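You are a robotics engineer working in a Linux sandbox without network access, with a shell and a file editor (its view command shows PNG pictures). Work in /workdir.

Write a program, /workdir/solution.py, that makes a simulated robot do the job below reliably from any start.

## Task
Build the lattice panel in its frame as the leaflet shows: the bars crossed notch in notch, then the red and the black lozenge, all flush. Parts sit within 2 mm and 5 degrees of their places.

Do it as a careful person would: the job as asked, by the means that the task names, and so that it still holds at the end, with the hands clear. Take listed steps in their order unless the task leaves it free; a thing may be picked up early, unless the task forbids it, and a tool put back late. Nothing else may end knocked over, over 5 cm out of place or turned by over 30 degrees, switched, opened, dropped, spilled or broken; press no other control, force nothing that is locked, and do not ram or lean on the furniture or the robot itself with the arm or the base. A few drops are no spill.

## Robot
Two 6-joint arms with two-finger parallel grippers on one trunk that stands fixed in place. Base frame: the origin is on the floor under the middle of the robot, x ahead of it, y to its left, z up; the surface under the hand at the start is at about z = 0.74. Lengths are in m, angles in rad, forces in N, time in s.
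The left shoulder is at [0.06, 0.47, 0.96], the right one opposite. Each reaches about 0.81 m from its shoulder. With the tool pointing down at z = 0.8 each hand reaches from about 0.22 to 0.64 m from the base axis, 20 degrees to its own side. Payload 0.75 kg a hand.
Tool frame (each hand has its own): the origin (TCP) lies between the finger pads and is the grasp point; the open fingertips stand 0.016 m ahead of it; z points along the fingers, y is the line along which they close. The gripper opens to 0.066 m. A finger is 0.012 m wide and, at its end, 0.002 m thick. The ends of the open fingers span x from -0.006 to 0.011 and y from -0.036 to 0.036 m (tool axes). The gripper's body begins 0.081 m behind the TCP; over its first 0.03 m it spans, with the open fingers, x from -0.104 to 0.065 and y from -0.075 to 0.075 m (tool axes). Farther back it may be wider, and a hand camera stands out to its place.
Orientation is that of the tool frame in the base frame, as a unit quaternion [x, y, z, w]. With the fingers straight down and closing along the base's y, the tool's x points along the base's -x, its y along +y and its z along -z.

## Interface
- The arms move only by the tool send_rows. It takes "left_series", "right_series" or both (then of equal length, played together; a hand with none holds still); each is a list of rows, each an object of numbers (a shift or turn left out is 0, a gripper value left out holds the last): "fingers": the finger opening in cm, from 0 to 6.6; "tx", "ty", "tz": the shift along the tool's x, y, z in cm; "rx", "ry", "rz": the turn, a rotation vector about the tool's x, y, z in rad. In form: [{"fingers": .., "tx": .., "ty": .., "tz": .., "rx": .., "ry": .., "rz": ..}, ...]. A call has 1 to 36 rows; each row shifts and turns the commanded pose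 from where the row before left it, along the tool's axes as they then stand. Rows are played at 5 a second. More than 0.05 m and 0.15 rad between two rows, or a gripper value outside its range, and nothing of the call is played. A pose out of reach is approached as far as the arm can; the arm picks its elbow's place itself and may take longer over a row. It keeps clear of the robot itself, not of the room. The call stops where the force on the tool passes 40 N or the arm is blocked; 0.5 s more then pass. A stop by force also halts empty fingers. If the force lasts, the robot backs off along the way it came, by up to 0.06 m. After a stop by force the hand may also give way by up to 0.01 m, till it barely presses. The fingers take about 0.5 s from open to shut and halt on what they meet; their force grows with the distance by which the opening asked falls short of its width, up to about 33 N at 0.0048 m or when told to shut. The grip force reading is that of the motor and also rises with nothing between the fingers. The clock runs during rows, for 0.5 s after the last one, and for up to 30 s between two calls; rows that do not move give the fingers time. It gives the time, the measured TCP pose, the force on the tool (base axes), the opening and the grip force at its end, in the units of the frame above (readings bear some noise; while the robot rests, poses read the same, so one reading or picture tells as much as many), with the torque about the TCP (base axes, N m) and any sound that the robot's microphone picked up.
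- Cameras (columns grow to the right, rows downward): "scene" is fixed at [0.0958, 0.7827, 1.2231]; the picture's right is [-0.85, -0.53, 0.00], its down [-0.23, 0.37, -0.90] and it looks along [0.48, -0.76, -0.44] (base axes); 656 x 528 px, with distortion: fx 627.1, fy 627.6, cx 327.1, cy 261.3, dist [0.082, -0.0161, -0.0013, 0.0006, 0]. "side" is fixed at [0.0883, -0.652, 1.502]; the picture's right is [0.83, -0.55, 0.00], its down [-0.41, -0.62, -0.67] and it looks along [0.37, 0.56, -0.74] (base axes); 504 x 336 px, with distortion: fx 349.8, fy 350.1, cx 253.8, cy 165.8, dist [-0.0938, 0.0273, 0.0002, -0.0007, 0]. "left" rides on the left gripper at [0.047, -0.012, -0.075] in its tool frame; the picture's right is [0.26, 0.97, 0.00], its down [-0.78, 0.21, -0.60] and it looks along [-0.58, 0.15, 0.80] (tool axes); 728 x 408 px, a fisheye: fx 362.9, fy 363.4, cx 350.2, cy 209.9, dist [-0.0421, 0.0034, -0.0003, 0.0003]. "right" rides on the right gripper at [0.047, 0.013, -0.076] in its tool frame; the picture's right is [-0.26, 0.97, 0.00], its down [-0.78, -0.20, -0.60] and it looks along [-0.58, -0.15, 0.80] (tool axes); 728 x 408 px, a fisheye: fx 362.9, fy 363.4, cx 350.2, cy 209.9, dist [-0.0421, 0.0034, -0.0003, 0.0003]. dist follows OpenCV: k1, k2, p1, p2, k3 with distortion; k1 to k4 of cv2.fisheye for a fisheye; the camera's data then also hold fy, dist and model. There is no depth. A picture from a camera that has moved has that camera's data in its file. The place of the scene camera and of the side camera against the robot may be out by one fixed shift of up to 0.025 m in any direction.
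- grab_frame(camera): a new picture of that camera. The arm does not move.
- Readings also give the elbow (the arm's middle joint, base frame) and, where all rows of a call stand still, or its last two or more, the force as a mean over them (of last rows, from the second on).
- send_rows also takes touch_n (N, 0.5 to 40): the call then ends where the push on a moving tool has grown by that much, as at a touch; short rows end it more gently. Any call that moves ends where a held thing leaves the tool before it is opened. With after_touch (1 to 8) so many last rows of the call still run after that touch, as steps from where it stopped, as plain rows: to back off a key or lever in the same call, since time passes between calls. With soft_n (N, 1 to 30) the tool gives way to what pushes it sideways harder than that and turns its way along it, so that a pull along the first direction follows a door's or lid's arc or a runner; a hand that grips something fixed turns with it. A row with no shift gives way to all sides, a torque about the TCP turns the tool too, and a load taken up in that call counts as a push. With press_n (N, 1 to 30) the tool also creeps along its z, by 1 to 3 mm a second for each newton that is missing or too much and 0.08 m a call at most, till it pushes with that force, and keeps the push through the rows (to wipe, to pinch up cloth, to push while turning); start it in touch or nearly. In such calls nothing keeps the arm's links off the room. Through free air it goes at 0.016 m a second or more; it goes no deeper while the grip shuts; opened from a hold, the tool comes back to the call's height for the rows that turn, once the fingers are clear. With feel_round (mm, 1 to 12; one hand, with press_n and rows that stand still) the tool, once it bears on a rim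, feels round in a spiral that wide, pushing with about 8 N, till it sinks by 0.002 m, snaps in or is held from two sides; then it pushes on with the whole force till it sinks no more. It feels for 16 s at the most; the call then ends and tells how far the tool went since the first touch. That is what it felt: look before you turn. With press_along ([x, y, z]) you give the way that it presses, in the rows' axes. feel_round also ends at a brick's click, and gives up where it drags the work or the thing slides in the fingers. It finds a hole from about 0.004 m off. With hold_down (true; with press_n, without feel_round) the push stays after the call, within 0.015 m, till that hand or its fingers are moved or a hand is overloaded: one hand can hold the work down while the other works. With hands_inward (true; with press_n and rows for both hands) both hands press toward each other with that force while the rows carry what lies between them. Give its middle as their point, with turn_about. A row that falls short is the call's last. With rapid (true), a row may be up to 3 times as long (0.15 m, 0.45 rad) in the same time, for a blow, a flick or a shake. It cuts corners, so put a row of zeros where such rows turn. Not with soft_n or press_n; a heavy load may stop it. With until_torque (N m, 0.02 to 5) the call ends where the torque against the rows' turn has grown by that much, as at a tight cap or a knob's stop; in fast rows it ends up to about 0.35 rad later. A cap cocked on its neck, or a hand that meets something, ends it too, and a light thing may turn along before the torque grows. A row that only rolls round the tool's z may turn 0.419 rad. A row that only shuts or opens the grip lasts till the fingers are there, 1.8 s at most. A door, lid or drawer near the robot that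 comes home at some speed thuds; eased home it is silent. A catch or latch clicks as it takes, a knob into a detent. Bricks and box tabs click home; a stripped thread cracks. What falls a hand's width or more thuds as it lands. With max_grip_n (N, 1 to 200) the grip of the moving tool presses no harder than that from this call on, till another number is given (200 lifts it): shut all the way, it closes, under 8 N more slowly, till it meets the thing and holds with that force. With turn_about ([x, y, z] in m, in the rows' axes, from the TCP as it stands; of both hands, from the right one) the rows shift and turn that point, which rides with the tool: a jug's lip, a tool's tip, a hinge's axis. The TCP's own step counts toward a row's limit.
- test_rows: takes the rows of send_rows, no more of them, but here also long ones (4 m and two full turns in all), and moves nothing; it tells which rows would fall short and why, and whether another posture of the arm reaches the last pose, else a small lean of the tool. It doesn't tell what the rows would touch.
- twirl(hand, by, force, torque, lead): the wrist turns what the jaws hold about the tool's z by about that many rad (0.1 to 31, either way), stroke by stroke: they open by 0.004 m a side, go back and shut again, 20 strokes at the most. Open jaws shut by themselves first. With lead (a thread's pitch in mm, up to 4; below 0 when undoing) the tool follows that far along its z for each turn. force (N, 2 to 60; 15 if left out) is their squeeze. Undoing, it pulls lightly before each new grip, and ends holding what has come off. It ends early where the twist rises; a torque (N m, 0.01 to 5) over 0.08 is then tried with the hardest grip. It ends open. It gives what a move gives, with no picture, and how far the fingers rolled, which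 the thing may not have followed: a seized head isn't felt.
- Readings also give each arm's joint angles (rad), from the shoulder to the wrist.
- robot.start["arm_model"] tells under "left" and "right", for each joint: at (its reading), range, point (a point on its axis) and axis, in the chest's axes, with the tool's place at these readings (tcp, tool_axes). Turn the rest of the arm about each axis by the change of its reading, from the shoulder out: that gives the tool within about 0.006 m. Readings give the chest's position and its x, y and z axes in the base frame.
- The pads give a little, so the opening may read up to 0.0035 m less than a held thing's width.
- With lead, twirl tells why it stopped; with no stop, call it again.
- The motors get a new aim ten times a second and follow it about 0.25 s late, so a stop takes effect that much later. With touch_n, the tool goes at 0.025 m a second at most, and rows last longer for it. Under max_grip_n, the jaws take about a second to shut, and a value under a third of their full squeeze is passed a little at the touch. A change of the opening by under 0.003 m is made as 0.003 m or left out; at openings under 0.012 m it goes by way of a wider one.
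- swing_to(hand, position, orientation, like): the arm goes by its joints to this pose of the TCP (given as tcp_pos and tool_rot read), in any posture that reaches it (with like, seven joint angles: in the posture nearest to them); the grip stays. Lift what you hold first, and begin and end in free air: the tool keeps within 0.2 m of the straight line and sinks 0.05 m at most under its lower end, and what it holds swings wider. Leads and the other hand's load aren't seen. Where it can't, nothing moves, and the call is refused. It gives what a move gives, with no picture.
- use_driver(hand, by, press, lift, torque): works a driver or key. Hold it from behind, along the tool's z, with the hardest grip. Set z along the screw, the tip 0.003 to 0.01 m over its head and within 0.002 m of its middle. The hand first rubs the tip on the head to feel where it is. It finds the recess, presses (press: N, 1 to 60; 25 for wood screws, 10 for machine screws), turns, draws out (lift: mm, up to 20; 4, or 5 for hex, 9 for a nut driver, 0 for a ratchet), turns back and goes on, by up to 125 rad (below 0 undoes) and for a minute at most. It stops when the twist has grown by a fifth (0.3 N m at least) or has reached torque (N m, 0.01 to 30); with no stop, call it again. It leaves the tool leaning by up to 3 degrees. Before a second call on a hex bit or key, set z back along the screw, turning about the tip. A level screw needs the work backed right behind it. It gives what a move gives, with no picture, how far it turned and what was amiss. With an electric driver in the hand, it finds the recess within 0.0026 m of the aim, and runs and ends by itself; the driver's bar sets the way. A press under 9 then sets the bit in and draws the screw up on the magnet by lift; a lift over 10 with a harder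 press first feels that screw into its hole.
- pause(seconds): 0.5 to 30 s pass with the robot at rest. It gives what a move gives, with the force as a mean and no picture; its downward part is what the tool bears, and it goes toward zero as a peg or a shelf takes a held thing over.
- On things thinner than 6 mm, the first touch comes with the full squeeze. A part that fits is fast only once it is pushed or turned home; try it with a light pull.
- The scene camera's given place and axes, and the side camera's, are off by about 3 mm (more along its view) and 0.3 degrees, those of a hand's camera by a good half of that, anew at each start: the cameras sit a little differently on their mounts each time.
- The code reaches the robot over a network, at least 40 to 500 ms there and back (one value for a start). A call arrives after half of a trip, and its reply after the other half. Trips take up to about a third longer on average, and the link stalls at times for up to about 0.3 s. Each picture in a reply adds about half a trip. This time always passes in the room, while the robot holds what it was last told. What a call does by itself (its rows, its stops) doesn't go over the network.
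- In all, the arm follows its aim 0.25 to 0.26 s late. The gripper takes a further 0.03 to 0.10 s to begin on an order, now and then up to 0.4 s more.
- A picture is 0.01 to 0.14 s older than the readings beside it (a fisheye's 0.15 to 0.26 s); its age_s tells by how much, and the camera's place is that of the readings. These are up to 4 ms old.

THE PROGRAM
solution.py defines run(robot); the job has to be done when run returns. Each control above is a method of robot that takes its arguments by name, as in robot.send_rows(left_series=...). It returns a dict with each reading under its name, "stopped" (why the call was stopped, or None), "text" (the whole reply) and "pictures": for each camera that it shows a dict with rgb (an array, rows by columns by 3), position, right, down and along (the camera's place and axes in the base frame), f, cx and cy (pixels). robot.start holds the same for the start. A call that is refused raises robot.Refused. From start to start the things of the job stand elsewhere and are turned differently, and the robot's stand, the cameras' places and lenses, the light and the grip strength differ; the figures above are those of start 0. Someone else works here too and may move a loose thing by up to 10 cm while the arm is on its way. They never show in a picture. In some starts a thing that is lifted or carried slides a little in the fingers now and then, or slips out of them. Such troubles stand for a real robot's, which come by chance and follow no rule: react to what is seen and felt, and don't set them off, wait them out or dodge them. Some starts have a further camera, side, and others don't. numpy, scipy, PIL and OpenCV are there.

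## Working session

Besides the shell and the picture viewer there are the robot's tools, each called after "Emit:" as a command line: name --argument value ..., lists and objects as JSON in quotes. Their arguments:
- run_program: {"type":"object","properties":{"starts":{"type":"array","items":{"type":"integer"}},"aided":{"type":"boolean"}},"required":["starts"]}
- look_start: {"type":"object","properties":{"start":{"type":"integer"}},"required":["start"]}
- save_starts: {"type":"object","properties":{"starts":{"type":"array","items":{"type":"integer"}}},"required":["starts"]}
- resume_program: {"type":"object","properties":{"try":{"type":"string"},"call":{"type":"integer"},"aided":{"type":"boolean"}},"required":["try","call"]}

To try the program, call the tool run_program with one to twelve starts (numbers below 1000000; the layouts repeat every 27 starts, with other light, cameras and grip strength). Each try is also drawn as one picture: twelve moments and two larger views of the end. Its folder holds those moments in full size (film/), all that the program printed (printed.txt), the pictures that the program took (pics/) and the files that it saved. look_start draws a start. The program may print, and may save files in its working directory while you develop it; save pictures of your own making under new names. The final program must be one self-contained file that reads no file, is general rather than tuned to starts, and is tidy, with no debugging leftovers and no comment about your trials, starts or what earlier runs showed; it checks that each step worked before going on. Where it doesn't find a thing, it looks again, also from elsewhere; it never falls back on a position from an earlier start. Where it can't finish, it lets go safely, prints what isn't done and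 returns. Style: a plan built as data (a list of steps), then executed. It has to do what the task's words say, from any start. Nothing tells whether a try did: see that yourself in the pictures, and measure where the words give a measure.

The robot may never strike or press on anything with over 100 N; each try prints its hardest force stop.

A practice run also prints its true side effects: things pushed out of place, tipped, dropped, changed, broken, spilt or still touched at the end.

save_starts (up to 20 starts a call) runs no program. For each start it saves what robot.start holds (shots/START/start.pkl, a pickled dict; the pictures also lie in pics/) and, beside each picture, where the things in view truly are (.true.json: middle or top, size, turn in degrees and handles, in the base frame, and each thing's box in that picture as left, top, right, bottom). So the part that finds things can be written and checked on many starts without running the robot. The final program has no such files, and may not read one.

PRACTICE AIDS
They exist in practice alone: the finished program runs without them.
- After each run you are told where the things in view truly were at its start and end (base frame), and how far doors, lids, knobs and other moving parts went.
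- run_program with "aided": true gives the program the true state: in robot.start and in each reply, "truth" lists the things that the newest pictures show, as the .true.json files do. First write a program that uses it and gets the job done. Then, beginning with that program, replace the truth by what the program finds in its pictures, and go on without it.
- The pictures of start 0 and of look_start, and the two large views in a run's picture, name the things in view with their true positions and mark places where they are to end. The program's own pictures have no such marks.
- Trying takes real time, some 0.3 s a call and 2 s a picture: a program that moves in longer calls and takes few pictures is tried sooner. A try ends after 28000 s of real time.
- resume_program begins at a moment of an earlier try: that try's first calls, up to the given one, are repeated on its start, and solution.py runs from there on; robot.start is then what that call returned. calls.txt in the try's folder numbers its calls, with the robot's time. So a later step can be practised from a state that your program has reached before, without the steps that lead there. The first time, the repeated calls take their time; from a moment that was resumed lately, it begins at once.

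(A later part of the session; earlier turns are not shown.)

```bash
cd /workdir && grep -v '# dbg$' src/b_vision.py
```

```text
# ---------------------------------------------------------------- models of the things

def box(x0, x1, y0, y1, z0, z1):
    return np.array([(x0, y0), (x1, y0), (x1, y1), (x0, y1)]) * MM, z0 * MM, z1 * MM


def all_round(prisms):
    return [(outline @ turn(Z * k * np.pi / 2)[:2, :2].T, z0, z1) for outline, z0, z1 in prisms for k in range(4)]


def planes_of(prism):
    """Eight rows (normal, offset) that bound a prism."""
    outline, z0, z1 = prism
    sides = unit(np.cross(np.c_[np.roll(outline, -1, 0) - outline, np.zeros(len(outline))], Z))
    rows = [np.r_[n, n[:2] @ p] for n, p in zip(sides, outline)] + [np.r_[Z, z1], np.r_[-Z, -z0]]
    return np.array(rows + rows[-1:] * (8 - len(rows)))


class Shape:
    """Points along the edges of a union of prisms, and the coarse blocks that hide things behind it."""

    def __init__(self, cue, size, prisms, blocks, step, cross_weight=1.0):
        self.cue, self.size = cue, np.array(size) * MM
        self.cross_weight = cross_weight    # how much edges across its length count
        self.blocks = np.array([planes_of(b) for b in blocks])
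        rows = []
        for prism in prisms:
            outline, z0, z1 = prism
            sides = planes_of(prism)[:len(outline), :3]
            for k, (a, b) in enumerate(zip(outline, np.roll(outline, -1, 0))):
                rows += self.sample(np.r_[a, z1], np.r_[b, z1], Z, sides[k], step)
                rows += self.sample(np.r_[a, z0], np.r_[b, z0], -Z, sides[k], step)
                rows += self.sample(np.r_[a, z0], np.r_[a, z1], sides[k - 1], sides[k], step)
        rows = np.array(rows)
        solids = np.array([planes_of(p) for p in prisms])
        for a, b in ((1, -1), (-1, 1)):
            beside = rows[:, 0] + 1e-4 * (a * rows[:, 2] + b * rows[:, 3])
            rows = rows[~(solids[..., :3] @ beside.T < solids[..., 3:]).all(1).any(0)]
        self.edges = rows

    @staticmethod
    def sample(a, b, face, other_face, step):
        count = max(2, int(norm(b - a) / (step * MM)))
        return [(a + (b - a) * t, unit(b - a), face, other_face) for t in (np.arange(count) + 0.5) / count]


def bar_shape():
    cuts = [-119.5, -62.3, -53.7, -4.3, 4.3, 53.7, 62.3, 119.5]
    prisms = [box(-119.5, 119.5, -4, 4, -10, 0)] + [box(a, b, -4, 4, 0, 10) for a, b in zip(cuts[::2], cuts[1::2])]
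    return Shape("bar", (239, 8, 20), prisms, [box(-119.5, 119.5, -4, 4, -10, 10)], 2.5, 4.0)


def slat_shape(cue, bevel):
    """The bevelled edges mirror the room, so a slat looks a little slimmer than it is."""
    tip, side, top = 34.5 - bevel, 3.5 - bevel, 9.5 - bevel
    prism = np.array([(-tip, 0), (-31, -side), (31, -side), (tip, 0), (31, side), (-31, side)]) * MM, -top * MM, top * MM
    return Shape(cue, (69, 7, 19), [prism], [prism], 1.3, 0.7)


def frame_shape():
    cuts = [-112, -62.6, -53.4, -4.6, 4.6, 53.4, 62.6, 120]
    rail = [box(120, 132, -120, 132, -20, 0)] + [box(112, 120, a, b, -20, 0) for a, b in zip(cuts[::2], cuts[1::2])]
    return Shape("frame", (264, 264, 20), all_round(rail), all_round([box(112, 132, -132, 132, -20, 0)]), 3.5)


def finger_outline(opening):
    """Edge points of both fingers in the tool frame, as rows of a Shape's edges."""
    a, b, c, d, e = np.array([(8.24, 0.08, 15.67), (-1.42, -0.06, 15.32), (-21.43, 5.58, -40),
                              (8.24, 1.86, 15.67), (15.48, 17.3, -20)]) * MM
    rows = np.array(Shape.sample(a, b, Z, Z, 1) + Shape.sample(b, b + 0.6 * (c - b), -X, -X, 1.5)
                    + Shape.sample(d, d + 0.8 * (e - d), Y, Y, 1.5))
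    rows[:, 0, 1] += opening / 2
    return np.concatenate([rows, rows * (1, -1, 1)])


SHAPES = {"frame": frame_shape(), "bar": bar_shape(), "red": slat_shape("red", 0.1), "black": slat_shape("black", 0.4)}
HELD_SHAPES = {**SHAPES, "black": slat_shape("black", 0.1)}     # this close to the camera, the bevels show
FINGER_HULLS = [
    np.array([(8.3, 0, 15.7), (8.3, 1.8, 15.7), (-1.5, 0, 15.4), (-1.5, 1.8, 15.4), (-28, 7.4, -58), (-28, 28, -58),
              (19.5, 26, -39.5), (18.3, 6, -39.5), (18, 28, -60), (19, 8, -60)]) * MM,
    np.array([(17 + 11.5 * np.cos(a), y, -52 + 11.5 * np.sin(a)) for a in np.arange(0, 6.2, 0.62) for y in (7, 29)]
             + list(itertools.product((-25, 20), (7, 29), (-60, -85)))) * MM]


# ---------------------------------------------------------------- pictures

def ramp(value, zero, one):
    return np.clip((value - zero) / (one - zero), 0, 1)


def lookup(image, pixels):
    flat = pixels.reshape(len(pixels), -1, 2).astype(np.float32)
    values = cv2.remap(image, flat[..., 0], flat[..., 1], cv2.INTER_LINEAR, borderMode=cv2.BORDER_CONSTANT)
    return values.reshape(pixels.shape[:-1] + image.shape[2:]).astype(np.float32)


def camera_pose(picture):
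    u, _, vt = np.linalg.svd(np.array([picture["right"], picture["down"], picture["along"]]).T)
    return pose(picture["position"], u @ vt)


class View:
    """A hand camera's picture, with the joint angles and the finger opening that go with it."""

    def __init__(self, hand, picture, opening, given_mount):
        self.hand, self.rgb, self.opening = hand, picture["rgb"], opening
        self.focal = np.array([picture["f"], picture["fy"]])
        self.centre = np.array([picture["cx"], picture["cy"]])
        self.distortion = np.r_[picture["dist"][::-1], 1]
        self.camera = camera_pose(picture)
        self.q = joints(hand, self.camera @ inverse(given_mount))
        self.tool = self.clear = self.cast = self.maps = None

    def calibrate(self, model):
        self.tool = model.tool(self.q)
        self.camera = self.tool @ model.mount
        self.cast, self.maps = model.cast, {}
        self.clear = np.zeros(self.rgb.shape[:2], np.uint8)
        cv2.circle(self.clear, tuple(self.centre.astype(int).tolist()), 372, 1, -1)
        for hull, side in itertools.product(FINGER_HULLS, (1, -1)):
            points = (hull + Y * self.opening / 2) * (1, side, 1)
            points = np.concatenate([(points[:, None] * t + points * (1 - t)).reshape(-1, 3) for t in (0.25, 0.5)])
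            cv2.fillConvexPoly(self.clear, cv2.convexHull(self.pixels(carry(self.tool, points)).astype(np.int32)), 0)
        self.clear = cv2.erode(self.clear, np.ones((7, 7), np.uint8), borderValue=0)
        return self

    @property
    def eye(self):
        return self.camera[:3, 3]

    def pixels(self, points):
        local = (points - self.eye) @ self.camera[:3, :3]
        radius = np.hypot(local[..., 0], local[..., 1]) + 1e-12
        angle = np.minimum(np.arctan2(radius, local[..., 2]), 1.6)
        scale = angle * np.polyval(self.distortion, angle ** 2) / radius
        return local[..., :2] * scale[..., None] * self.focal + self.centre

    def colours(self):
        """Log brightness and the red-green and green-blue log ratios, without the camera's cast."""
        logs = np.log(cv2.GaussianBlur(self.rgb.astype(np.float32), (0, 0), 0.9) + 8) - self.cast.astype(np.float32)
        return logs.max(2), logs[..., 0] - logs[..., 1], logs[..., 1] - logs[..., 2]

    def cue(self, name):
        """How much each pixel looks like the named material, from 0 to 255."""
        if not self.maps:
            light, rg, gb = self.colours()
            lit = ramp(light, np.log(32), np.log(52))
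            likeness = {
                "frame": ramp(rg + gb, 0.1, 0.25) * ramp(rg, 0.9, 0.7),
                "wood": ramp(rg + gb, -0.05, 0.03),
                "table": ramp(rg + gb, 0, -0.3) * lit,
                "red": ramp(rg, 0.45, 0.8),
                "bar": ramp(rg + gb, -0.15, -0.03) * ramp(rg, 0.25, 0.12) * ramp(light, np.log(70), np.log(150)),
                "black": ramp(light, np.log(115), np.log(70)) * ramp(rg + gb, -0.32, -0.17) * ramp(rg, 0.45, 0.25),
                "finger": ramp(light, np.log(150), np.log(40))}
            self.maps = {material: (255 * layer).astype(np.uint8) for material, layer in likeness.items()}
        return self.maps[name]

    def likeness(self, name, pixels):
        return lookup(self.cue(name), pixels) / 255

    def smoothed(self, name, width):
        """The picture with its shadows lifted and a fourth layer for the named material, blurred for edges this wide."""
        material = self.clear * (76 + 0.7 * self.cue("wood" if name in ("bar", "frame") else name).astype(np.float32))
        layers = np.dstack([15.9 * np.sqrt(self.rgb, dtype=np.float32), material])
        return cv2.GaussianBlur(layers, (0, 0), 0.5 * width).round().astype(np.uint8)


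def hidden(eye, points, scenery):
    """Which points lie behind the blocks of the (shape, pose) pairs."""
    out = np.zeros(len(points), bool)
    for shape, place in scenery:
        back = inverse(place)
        start, end = carry(back, points), carry(back, eye)
        normals, offsets = shape.blocks[..., :3], shape.blocks[..., 3:] - 0.05 * MM
        room, rate = offsets - normals @ start.T, normals @ (end - start).T + 1e-12
        reach = room / rate
        out |= (np.where(rate < 0, reach, 0).max(1).clip(0) < np.where(rate > 0, reach, 1).min(1)).any(0)
    return out


# ---------------------------------------------------------------- fitting models to pictures

@dataclass
class Fit:
    pose: np.ndarray
    information: np.ndarray = field(default_factory=lambda: np.zeros((6, 6)))
    seen: float = 0.0       # the share of the outline that is in view
    support: float = 0.0    # the share of that which lies on an edge of the right colour; less for a scrap of outline


def visible_edges(view, shape, place, scenery):
    """The edge points that the view can show, their tangents, outward directions, and which are outline."""
    points = carry(place, shape.edges[:, 0])
    tangent, face, other_face = (shape.edges[:, k] @ place[:3, :3].T for k in (1, 2, 3))
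    sight = unit(view.eye - points)
    facing = np.array([(sight * face).sum(1), (sight * other_face).sum(1)])
    outward = unit(np.cross(tangent, sight))
    outward *= np.sign((outward * (face + other_face)).sum(1))[:, None]
    keep = (facing.max(0) > 0) & (np.abs((tangent * sight).sum(1)) < 0.97)
    keep[keep] = ~hidden(view.eye, points[keep], [(shape, place)])
    rim = keep & (facing.min(0) <= 0)
    rim[rim] = ~hidden(view.eye, (points + 0.4 * MM * outward - 0.04 * sight)[rim], [(shape, place)])
    if shape.cue in ("red", "black"):   # lacquer mirrors the room where it is seen at a slant
        rim &= ~((facing > 0) & (facing < 0.25)).any(0)
    whole = max(rim.sum(), 1)
    keep &= rim | (np.abs(facing).min(0) > 0.07)
    keep &= lookup(view.clear, view.pixels(points)) > 0.5
    keep[keep] = ~hidden(view.eye, points[keep], scenery)
    return points[keep], tangent[keep], outward[keep], rim[keep], (rim & keep).sum() / whole


def edge_normals(view, points, tangent, outward):
    """Where edge points lie in the picture, and the directions there that lead outward across their edges."""
    at = view.pixels(points)
    normal = unit(view.pixels(points + 1e-4 * tangent) - at)[:, ::-1] * (-1, 1)
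    return at, normal * np.sign(((view.pixels(points + 1e-4 * outward) - at) * normal).sum(1))[:, None]


def find_edges(view, cue, points, tangent, outward, rim, radius):
    """Searches across each edge point; gives the pixels found, the normals there and which are good."""
    at, normal = edge_normals(view, points, tangent, outward)
    along = normal[:, ::-1] * (-1, 1)
    offsets = np.arange(-radius - 3, radius + 3.1, 0.5)
    line = at[:, None] + normal[:, None] * offsets[:, None]
    material = view.likeness("wood" if cue in ("bar", "frame") and radius <= 3 else cue, line)
    rows = np.arange(len(at))
    if radius > 3:
        drop = cv2.filter2D(material, -1, np.r_[np.ones(6), 0, -np.ones(6)][None] / 6)[:, 6:-6]
        best = (drop - 0.25 * np.abs(offsets[6:-6]) / radius).argmax(1)
        return line[rows, best + 6], normal, rim & (drop[rows, best] > 0.3)
    colour = np.mean([lookup(view.rgb, line + k * along[:, None]) for k in (-1, 0, 1)], 0)
    contrast = norm(np.roll(colour, -2, 1) - np.roll(colour, 2, 1))
    best = contrast[:, 6:-6].argmax(1) + 6
    before, peak, after = (contrast[rows, best + k] for k in (-1, 0, 1))
    shift = offsets[best] + 0.25 * np.clip((before - after) / (before - 2 * peak + after - 1e-6), -2, 2)
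    least = np.minimum(14, 5 + 0.06 * norm(colour[rows, best]))
    good = (peak > least) & (peak >= before) & (peak >= after) & (material[rows, best - 5] > 0.3)
    return at + normal * shift[:, None], normal, good


def refine(view, place, guess, covariance, points, found, normal, scale):
    """Robust Gauss-Newton steps that bring the points onto the edges found for them."""
    local, prior = carry(inverse(place), points), np.linalg.inv(covariance)
    for k in range(5):
        points = carry(place, local)
        at = view.pixels(points)
        miss = ((at - found) * normal).sum(1)
        slope = np.stack([((view.pixels(points + 1e-5 * axis) - at) * normal).sum(1) for axis in (X, Y, Z)], 1) / 1e-5
        jacobian = np.c_[slope, np.cross(points - place[:3, 3], slope)]
        sigma = max(0.6, scale / (1.5 + k))
        weight = 0.25 / (sigma * (1 + (miss / sigma) ** 2)) ** 2
        information = jacobian.T * weight @ jacobian
        place = nudged(place, -np.linalg.solve(information + prior, jacobian.T @ (weight * miss) + prior @ gap(place, guess)))
    return place, information, miss


def fit(view, shape, guess, covariance, scenery=(), radii=(12, 6, 3, 2), start=None):
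    """Moves a shape from the guess onto its edges in the picture."""
    place = guess if start is None else start
    for radius in radii:
        points, tangent, outward, rim, seen = visible_edges(view, shape, place, scenery)
        if rim.sum() < 12:
            return Fit(guess)
        found, normal, good = find_edges(view, shape.cue, points, tangent, outward, rim, radius)
        place, information, miss = refine(view, place, guess, covariance, points[good], found[good], normal[good], radius)
    near = np.abs(miss) < np.maximum(1.2, 0.55 * MM * view.focal[0] / norm(points[good] - view.eye))
    return Fit(place, information, seen, (rim[good] & near).sum() / max(rim.sum(), 28))


def edge_evidence(view, cue, width, inside, outside, rim):
    """How well the pixels just inside and outside each edge point bear out an edge of that material, from 0 to 1."""
    inside, outside = (lookup(view.smoothed(cue, width), pixels) for pixels in (inside, outside))
    contrast = np.square(inside - outside) @ np.float32((1, 1, 1, 0))
    return contrast / (contrast + 500) * np.maximum(inside[..., 3], outside[..., 3] * ~rim) / 255


def edge_scores(views, shape, place, steps, scenery, width):
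    """How well the views show the shape's edges, from 0 to 1, after each of these small steps from the place."""
    total, count = np.zeros(len(steps)), 8
    for view in views:
        points, tangent, outward, rim, _ = visible_edges(view, shape, place, scenery)
        if len(points):
            at, normal = edge_normals(view, points, tangent, outward)
            slope = np.stack([view.pixels(points + 1e-4 * axis) - at for axis in (X, Y, Z)], 2) / 1e-4
            jacobian = np.dstack([slope, np.cross((points - place[:3, 3])[:, None], slope)]).astype(np.float32)
            at = at.astype(np.float32) + np.tensordot(steps.astype(np.float32), jacobian, (1, 2))
            across = (width * normal).astype(np.float32)
            weight = np.where(np.abs(tangent @ place[:3, 0]) < 0.5, shape.cross_weight, 1.0)
            total += edge_evidence(view, shape.cue, width, at - across, at + across, rim) @ weight
            count += weight.sum()
    return total / count


def overlook(view, scenery):
    """Makes the view blind to the edges of the known things."""
    for shape, place in scenery:
        points, tangent = visible_edges(view, shape, place, scenery)[:2]
        ends = view.pixels(points[:, None] + tangent[:, None] * [[-2 * MM], [2 * MM]])
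        cv2.polylines(view.clear, list(ends.round().astype(np.int32)), False, 0, 3)


def rough_scores(view, shape, places):
    """How well the view shows the shape's edges at each of many places that are turned much alike."""
    typical = pose(places[:, :3, 3].mean(0), places[places[:, 2, :].dot(places[:, 2, :].mean(0)).argmax(), :3, :3])
    points, _, outward, rim, _ = visible_edges(view, shape, typical, ())
    if not len(points):
        return 0
    some = slice(None, None, 1 + len(points) // 60)
    inside, outside = (view.pixels(carry(places, carry(inverse(typical), (points + side * MM * outward)[some]))) for side in (-1.8, 1.8))
    weight = lookup(view.clear, (inside + outside) / 2) * (0.4 + 0.6 * view.likeness(shape.cue, inside))
    return (weight * edge_evidence(view, shape.cue, 3, inside, outside, rim[some])).mean(1)


DRAWS = np.r_[np.zeros((1, 6)), np.random.default_rng(0).normal(size=(900, 6))]


def search(views, shape, guess, covariance, scenery=(), widths=(4, 2.5, 2.5, 1.5, 1.5)):
    """The pose near the guess that the views bear out best, and its score."""
    place, doubt, prior = guess, covariance, np.linalg.inv(covariance)
    for width in widths:
        steps = DRAWS @ np.linalg.cholesky(doubt).T
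        away = steps + gap(place, guess)
        scores = edge_scores(views, shape, place, steps, scenery, width) - 0.004 * (away @ prior * away).sum(1)
        best = steps[np.argsort(-scores)[:25]]
        place, doubt = nudged(place, best[0]), 1.5 * (best - best[0]).T @ (best - best[0]) / 25 + 0.03 * doubt
    return place, edge_scores(views, shape, place, DRAWS[:1], scenery, 1.5)[0]


def notch_contrast(views, place):
    """How clearly the views show the edges of a bar's notches where this pose puts them."""
    contrast = []
    for view in views:
        points, tangent, _, _, _ = visible_edges(view, SHAPES["bar"], place, ())
        points = points[(np.abs(tangent @ place[:3, 0]) < 0.5) & (np.abs(carry(inverse(place), points)[:, 0]) < 0.1)]
        if len(points):
            line = lookup(view.rgb, view.pixels(points[:, None] + np.linspace(-3, 3, 13)[:, None] * MM * place[:3, 0]))
            contrast += list(norm(line[:, 3:] - line[:, :-3]).max(1))
    return np.mean(contrast) if contrast else 0.0


def fit_fingers(view, mount):
    """The tool's pose in the camera's frame, from the fingers' outline."""
    view.camera = np.eye(4)
    place = guess = inverse(mount)
    edges = finger_outline(view.opening)
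    for radius in (16, 8, 3, 2):
        points, tangent, outward = carry(place, edges[:, 0]), edges[:, 1] @ place[:3, :3].T, edges[:, 2] @ place[:3, :3].T
        found, normal, good = find_edges(view, "finger", points, tangent, outward, np.ones(len(points), bool), radius)
        place, information, _ = refine(view, place, guess, spread(guess, 2, 0.3, np.zeros(3)),
                                       points[good], found[good], normal[good], radius)
    return Fit(place, information)


# ---------------------------------------------------------------- searching the table

CELL = 2 * MM


class Ground:
    """A grid over a stretch of the table, onto which pictures are laid out."""

    def __init__(self, x0, x1, y0, y1):
        self.origin = np.array([x0, y0])
        self.points = np.stack(np.meshgrid(np.arange(x0, x1, CELL), np.arange(y0, y1, CELL), indexing="ij"), -1)

    @classmethod
    def around(cls, place, half):
        x, y = place[:2, 3]
        return cls(x - half, x + half, y - half, y + half)

    def at_height(self, height):
        return np.dstack([self.points, np.full(self.points.shape[:2], height)])

    def cells(self, points):
        """Column and row of the points in a map over this grid."""
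        return (points[..., 1::-1] - self.origin[::-1]) / CELL

    def bare(self, views):
        """How plainly the best view shows the table itself at each spot."""
        points, best = self.at_height(TABLE), 0
        for view in views:
            at = view.pixels(points)
            best = np.maximum(best, lookup(view.clear, at) * view.likeness("table", at))
        return best

    def average(self, views, cue, height):
        """The cue's mean over the views at this height, and how well each spot is seen."""
        points = self.at_height(height)
        total = weights = 0
        for view in views:
            at, sight = view.pixels(points), view.eye - points
            weight = lookup(view.clear, at) * ramp(sight[..., 2] / norm(sight), 0.4, 0.85) * ramp(norm(sight), 0.75, 0.4)
            total, weights = total + weight * view.likeness(cue, at), weights + weight
        return total / (weights + 1e-6), np.minimum(weights * 4, 1)

    def matches(self, views, shape, height, yaws, count, within=np.inf):
        """The best level poses of a shape that lie apart from each other, each with a score up to 1."""
        mean, known = self.average(views, shape.cue, height)
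        evidence = ((mean - 0.5) * known).astype(np.float32)
        score, yaw_at, out = np.full(evidence.shape, -1.0), np.zeros(evidence.shape), []
        for yaw in yaws:
            kernel = template(shape, yaw)
            match = cv2.filter2D(evidence, -1, kernel, borderType=cv2.BORDER_CONSTANT) + kernel.sum() / 2
            score, yaw_at = np.maximum(match, score), np.where(match > score, yaw, yaw_at)
        score[norm(self.points - self.points.mean((0, 1))) > within] = -1
        for _ in range(count):
            at = np.unravel_index(score.argmax(), score.shape)
            place = level(*self.points[at], height, yaw_at[at])
            out.append((float(score[at]), place))
            local = np.abs((self.points - place[:2, 3]) @ place[:2, :2])
            score[(local < shape.size[:2] / 2 + (10 * MM, 15 * MM)).all(-1)] = -1
        return out


def template(shape, yaw):
    """A kernel that favours the shape's material inside its outline and none around it."""
    half = shape.size[:2] / 2
    ticks = np.arange(-int(norm(half + 16 * MM) / CELL), int(norm(half + 16 * MM) / CELL) + 1) * CELL
    local = np.stack(np.meshgrid(ticks, ticks, indexing="ij"), -1) @ turn(Z * yaw)[:2, :2]
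    outside = (np.abs(local) - half).max(-1)
    if shape.cue == "frame":
        outside = np.maximum(outside, FRAME_IN - FRAME_OUT - outside)
    core = ramp(outside, 1 * MM, -1 * MM)
    around = ramp(np.abs(outside - 12 * MM), 4 * MM, 2 * MM)
    ends = around * (np.abs(local[..., 1]) < half[1]) * (shape.cue == "black")
    return (core / core.sum() - around / around.sum() - 0.8 * ends / max(ends.sum(), 1)).astype(np.float32)


# ---------------------------------------------------------------- calibration

@dataclass
class ArmModel:
    """What turns joint readings into the true poses of a hand and its camera."""
    hand: str
    mount: np.ndarray
    offsets: np.ndarray = field(default_factory=lambda: np.zeros(9))
    cast: np.ndarray = field(default_factory=lambda: np.zeros(3))

    def tool(self, q):
        return pose(self.offsets[6:]) @ forward(self.hand, q + self.offsets[:6])

    def joints(self, tool):
        return joints(self.hand, pose(-self.offsets[6:]) @ tool) - self.offsets[:6]


def camera_spread(view, place, shift, tilt):
    """How a thing's pose seems to vary because the camera's pose is uncertain."""
    return spread(place, shift, tilt, view.eye)


def whitener(information, slack):
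    return np.linalg.inv(np.linalg.cholesky(np.linalg.inv(information + 1e-3 * np.eye(6)) + slack))


def solve_arms(given, frame, sightings, finger_fits):
    """Joint offsets, camera mounts and the frame's pose that best explain the sightings."""
    prior = np.r_[np.array([15, 15, 20, 30, 30, 45]) * 1e-3, np.ones(3) * 1.5 * MM, np.ones(3) * 2 * MM, np.ones(3) * 0.3 * DEG]

    def unpack(v):
        models = {}
        for hand, own in zip(HANDS, v[3:].reshape(2, -1) * prior):
            models[hand] = ArmModel(hand, nudged(given[hand].mount, own[9:]), own[:9], given[hand].cast)
        return models, nudged(frame, np.array([v[0], v[1], 0, 0, 0, v[2]]) * 0.03)

    def misses(v):
        models, place = unpack(v)
        out = [v]
        for view, camera, found, white in sightings:
            model = models[view.hand]
            out.append(white @ gap(camera @ inverse(model.tool(view.q) @ model.mount) @ place, found))
        for hand, found, white in finger_fits:
            out.append(white @ gap(inverse(models[hand].mount), found))
        return np.concatenate(out)

    v = np.zeros(33)
    for scale in (1e3, 30, 10, 4, 3, 3):
        miss = misses(v)
        weight = np.r_[np.ones(33), np.repeat(1 / (1 + (norm(miss[33:].reshape(-1, 6)) / scale) ** 2), 6)]
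        jacobian = np.array([misses(v + 1e-4 * step) - miss for step in np.eye(33)]).T / 1e-4
        v -= np.linalg.solve(jacobian.T * weight @ jacobian, jacobian.T @ (weight * miss))
    return unpack(v)


def colour_cast(views):
    """A camera's tint, as log gains of red, green and blue, judged by the table's blue."""
    samples = []
    for view in views:
        light, rg, gb = view.colours()
        blue = (rg + gb < -0.15) & (light > np.log(80)) & (view.clear > 0)
        samples.append(np.c_[rg[blue], gb[blue]][::20])
    rg, gb = np.median(np.concatenate(samples), 0)
    return np.array([rg + 0.11, 0, -gb - 0.20]).clip(-0.12, 0.12)


def find_frame(views):
    return Ground(0.2, 0.85, -0.35, 0.45).matches(views, SHAPES["frame"], PANEL, np.arange(-45, 45, 3) * DEG, 1)[0]


def calibrate(views, given):
    """Calibrates both arms on their pictures of the frame; gives their models and the frame's pose."""
    finger_fits = []
    for view in views:
        found = fit_fingers(view.calibrate(given[view.hand]), given[view.hand].mount)
        finger_fits.append((view.hand, found.pose, whitener(found.information, spread(found.pose, 1.0, 0.5))))
        view.calibrate(given[view.hand])
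    shape, frame = SHAPES["frame"], find_frame(views)[1]
    for shift, tilt, radii in ((8, 2.5, (24, 24, 12, 12, 6, 3, 2)), (4, 1.5, (20, 12, 6, 3, 2)), (2, 0.7, (10, 5, 3, 2))):
        sightings = []
        for view in views:
            start = frame
            if shift > 5:
                yaws = yaw_of(frame) + np.arange(-6, 7, 2) * DEG
                start = Ground.around(frame, 0.2).matches([view], shape, PANEL, yaws, 1, 0.045)[0][1]
            found = fit(view, shape, frame, camera_spread(view, frame, shift, tilt), radii=radii, start=start)
            if found.seen > 0.25 and found.support > 0.65:
                slack = camera_spread(view, frame, 0.5, 0.15) + spread(frame, 0.05, 0.02)
                sightings.append((view, view.camera, found.pose, whitener(found.information, slack)))
        models, frame = solve_arms(given, frame, sightings, finger_fits)
        for view in views:
            view.calibrate(models[view.hand])
    return models, frame, sightings
```

```bash
cd /workdir && grep -v '# dbg$' src/e_bench.py
```

```text
# ---------------------------------------------------------------- the bench as the robot knows it

SIDE = {"left": 1, "right": -1}
TABLE_VIEWS = [(0.28, 0.40, 1.06, 0, -5), (0.43, 0.42, 1.06, 0, 0), (0.56, 0.40, 1.04, 0, 15),
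               (0.50, 0.14, 1.05, 0, 10), (0.40, 0.10, 1.06, 0, 0), (0.27, 0.12, 1.06, 0, -5)]
FRAME_VIEWS = [(-0.14, 0.02, 0.94, 45, 0), (-0.10, 0.03, 0.97, 0, 15), (-0.10, 0.10, 0.93, -45, 0), (-0.05, 0.16, 0.97, -90, 0)]
LEAST_MATCH = {"bar": 0.66, "red": 0.5, "black": 0.5}
CARRYING_HEIGHT = PANEL + 28 * MM
SWING = 0.18    # how far a held part may swing down in the fingers without harm, in rad

BODY = np.array([(x, y, z) for x in (-104, -20, 65) for y in (-75, 0, 75) for z in (-81, -111)]
                + list(itertools.product((-135, 75), (-80, 0, 80), (-135, -200)))) * MM
TRUNK_FRONT, TRUNK_TOP = 0.168, 0.93
FRAME_SLAB, FRAME_FLOOR = (Shape("frame", (264, 264, 24), [slab], [slab], 20)
                           for slab in (box(-132, 132, -132, 132, -24, top) for top in (0, -20)))


def finger_points(opening):
    """Points on both fingers in the tool's axes: across their outer faces and along their inner edges."""
    front, back = np.array([(8.3, 0.2), (-1.5, -0.36)])
    sections = [(front + (back - front) * t, (1.8, 0.435)) for t in (0, 0.25, 0.5, 0.75, 1)] + [(front, (0, 0.1)), (back, (0, 0.1))]
    points = np.array([(x[0] + x[1] * d, y[0] + y[1] * d, 15.5 - d) for x, y in sections for d in (0, 3, 6, 9, 12, 16, 20, 26, 34)])
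    points = points * MM + Y * opening / 2
    return np.concatenate([points, points * (1, -1, 1)])


def clear_of_trunk(points):
    """How far each point lies ahead of the trunk or over it."""
    return np.maximum(points[..., 0] - TRUNK_FRONT, points[..., 2] - TRUNK_TOP)


def resting_pose(hand):
    return hand_pose((0.25, 0.42 * SIDE[hand], 1.06))


class Bench:
    def __init__(self, arms):
        self.arms = arms
        self.frame = self.home = None
        self.surveys = 0
        self.filled, self.loose = [], []
        self.astray = []    # parts that are not where they were, with their last known places
        self.misses = []    # tool poses in which a grip failed
        self.table = np.zeros((0, 8, 4))
        self.fixtures, self.leaflet = np.zeros((0, 8, 4)), np.zeros((0, 3, 4))

    def panel(self):
        """The frame and the parts in it, as (shape, pose) pairs."""
        return [(SHAPES["frame"], self.frame)] + [(slot.shape, self.frame @ slot.pose) for slot in self.filled]

    def others(self, part=None):
        return [(other.shape, other.pose) for other in self.loose if other is not part]

    def obstacles(self, part=None):
        return np.concatenate([blocks_of(self.panel() + self.others(part)), self.fixtures])

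    def room(self, points, part=None):
        """How far points just over the table are from its edge and from all that is on it."""
        blocks = np.concatenate([blocks_of([(FRAME_SLAB, self.frame)] + self.others(part)), self.fixtures])
        return np.min([distance_to(blocks, points), distance_to(self.leaflet, points), -distance_to(self.table, points)], 0)

    def lacking(self, kind):
        """How many parts of a kind are neither in the frame, nor in a hand, nor known to lie about."""
        known = self.filled + self.loose + [arm.held for arm in self.arms.values() if arm.held]
        return sum(slot.kind == kind for slot in SLOTS) - sum(part.kind == kind for part in known)

    def floor_under(self, part):
        """What an upright part stands on in this place: the frame, a slot of the rack or the board, or the table."""
        foot = part.place[:3, 3] * (1, 1, 0) + (TABLE + 1 * MM) * Z
        if distance_to(blocks_of([(FRAME_SLAB, self.frame)]), foot) < 0:
            return PANEL
        return SLOT_FLOOR if distance_to(self.fixtures, foot) < -4 * MM else TABLE

    # ------------------------------------------------------------ getting about

    def cleared(self, arm, tool):
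        """The pose, lifted and drawn back until the hand and its load pass over the work, by the leaflet and the trunk."""
        points = carry(tool, np.concatenate([BODY, finger_points(OPEN)]))
        if arm.held:
            load = carry(arm.held.place, arm.held.outline)
            points = np.concatenate([points, carry(tool, load) - SWING * norm(load - TIP)[:, None] * Z])
        lift = max(0.0, CARRYING_HEIGHT - points[:, 2].min())
        body = carry(tool, BODY) + Z * lift
        back = (body[body[:, 2] < TRUNK_TOP + 8 * MM, 0] - TRUNK_FRONT - 4 * MM).min(initial=0.0)
        for planes in self.leaflet:
            depth = planes[:, 3] + 12 * MM - (points + Z * lift) @ planes[:, :3].T
            back += max(0.0, (depth / -planes[:, 0]).min(1).max())
        return within_reach(arm.hand, pose((-back, 0, lift)) @ tool)

    def travel(self, arm, target, fingers=None, alone=True):
        """Takes the hand up, across and down to the target, with the other arm out of the way."""
        for other in self.arms.values():
            if alone and other is not arm and norm(gap(other.tool, resting_pose(other.hand))[:3]) > 0.04:
                self.travel(other, resting_pose(other.hand), alone=False)
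        start, target = arm.tool, within_reach(arm.hand, target)
        up, over = self.cleared(arm, start), self.cleared(arm, target)
        legs = [arm.route(a, b) if norm(gap(a, b)) > 3 * MM else [] for a, b in ((start, up), (up, over), (over, target))]
        path = legs[0] + [self.cleared(arm, m) for m in legs[1]] + legs[2]
        arm.follow(path[:-1] + [target], None if arm.held else fingers, True)
        if norm(gap(arm.tool, target)[:3]) > 0.025:
            raise Trouble(f"the {arm.hand} arm did not get through")

    def take_views(self, arm, spots, origin=(0, 0)):
        views, side = [], SIDE[arm.hand]
        for x, y, z, yaw, lean in spots:
            target = hand_pose((origin[0] + x, origin[1] + y * side, z), yaw * side * DEG, lean * DEG)
            self.travel(arm, self.cleared(arm, target), OPEN)
            views.append(arm.look())
        return views

    # ------------------------------------------------------------ finding things

    def take_stock(self, views):
        """Finds the loose parts, the table's edges and whatever else stands on it."""
        ground = Ground(0.16, 0.96, -0.72, 0.76)
        bare = ground.bare(views)
        self.table = upright_block(areas(ground, bare > SHOWS_TABLE)[0], TABLE + 1)[None]
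        unmoved = [part for part in self.loose if not part.traced and still_there(views, part)]
        self.loose = [part for part in self.loose if part.traced]
        on_table = [(FRAME_SLAB, self.frame)] + self.others()
        for kind in ("bar", "red", "black"):
            for rough in self.candidates(views, kind, [part.place for part in unmoved if part.kind == kind]):
                near = showing(views, Part(kind, rough), 4)
                if near:
                    mounted = stands_on_fixture(ground, bare, rough, SHAPES[kind].size[0])
                    floor = PANEL if self.floor_under(Part(kind, rough)) == PANEL else SLOT_FLOOR if mounted else TABLE
                    part = recognise(near, level_guesses(kind, rough, floor))[1]
                    self.loose.append(part)
                    on_table += [] if mounted else [(part.shape, part.pose)]
        self.fixtures, self.leaflet = find_fixtures(ground, bare, self.table, blocks_of(on_table))

    def candidates(self, views, kind, sure):
        """The likeliest places of the lacking parts of a kind: first the sure ones, last those where one was looked for in vain."""
        known = sure + [part.place for part in self.loose + [slot.moved(self.frame) for slot in self.filled] if part.kind == kind]
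        apart = lambda place, others: all(norm(gap(place, other)[:2]) > 15 * MM for other in others)
        on_rail = lambda place: FRAME_IN - 4 * MM < np.abs(carry(inverse(self.frame), place[:3, 3])).max() < FRAME_OUT
        height, step = (TABLE + 24 * MM, 2) if kind == "bar" else (TABLE + 12 * MM, 6)
        found = Ground(0.2, 0.87, -0.7, 0.7).matches(views, SHAPES[kind], height, np.arange(0, 180, step) * DEG, 14)
        found = [place for score, place in found if score > LEAST_MATCH[kind] and place[0, 3] < 0.825
                 and distance_to(self.table, place[:3, 3]) < 0 and apart(place, known) and not (kind == "bar" and on_rail(place))]
        found.sort(key=lambda place: not apart(place, [part.place for part in self.astray]))
        return (sure + found)[:self.lacking(kind)]

    def stray_guesses(self, views, lost, radius, count=5):
        """The ways of lying within the radius that best explain what the views show besides the known things."""
        ground = Ground.around(lost.place, 1.5 * radius + lost.size[0] / 2)
        blocks = blocks_of(self.panel() + self.others() + [(FRAME_FLOOR, self.frame)])
        yaw_step, along_step = (1.5 * DEG, 9 * MM) if lost.kind == "bar" else (5 * DEG, 4.5 * MM)
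        offsets = np.array(list(itertools.product(np.arange(-radius, radius, along_step), np.arange(-radius, radius, 2.5 * MM))))
        offsets, guesses = offsets[norm(offsets) < radius], []
        for part in (Part(lost.kind, lost.place, roll) for roll in (0, 1)):
            heights, options = relief(ground, blocks, part.size[1] / 4), []
            with_fixtures = np.maximum(heights, relief(ground, self.fixtures, 0))
            for yaw in np.arange(0, np.pi, yaw_step):
                middles = lost.place[:2, 3] + offsets @ turn(-Z * yaw)[:2, :2]
                low, high = (resting_places(ground, under, part, middles, yaw) for under in (heights, with_fixtures))
                places = np.concatenate([low, high[high[:, 2, 3] > low[:, 2, 3] + 2 * MM]])
                poses = places @ part.at(np.eye(4)).pose
                scores = sum(rough_scores(view, part.shape, poses) for view in views)
                options += [(scores[k], places[k]) for k in np.argsort(-scores)[:3]]
            places = []
            for _, place in sorted(options, key=lambda option: -option[0]):
                if all(norm(gap(place, other) * (1, 1, 1, 0, 0, part.size[0] / 2)) > 6 * MM for other in places):
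                    places.append(place)
            guesses += [part.at(place) for place in places[:count]]
        return guesses
```

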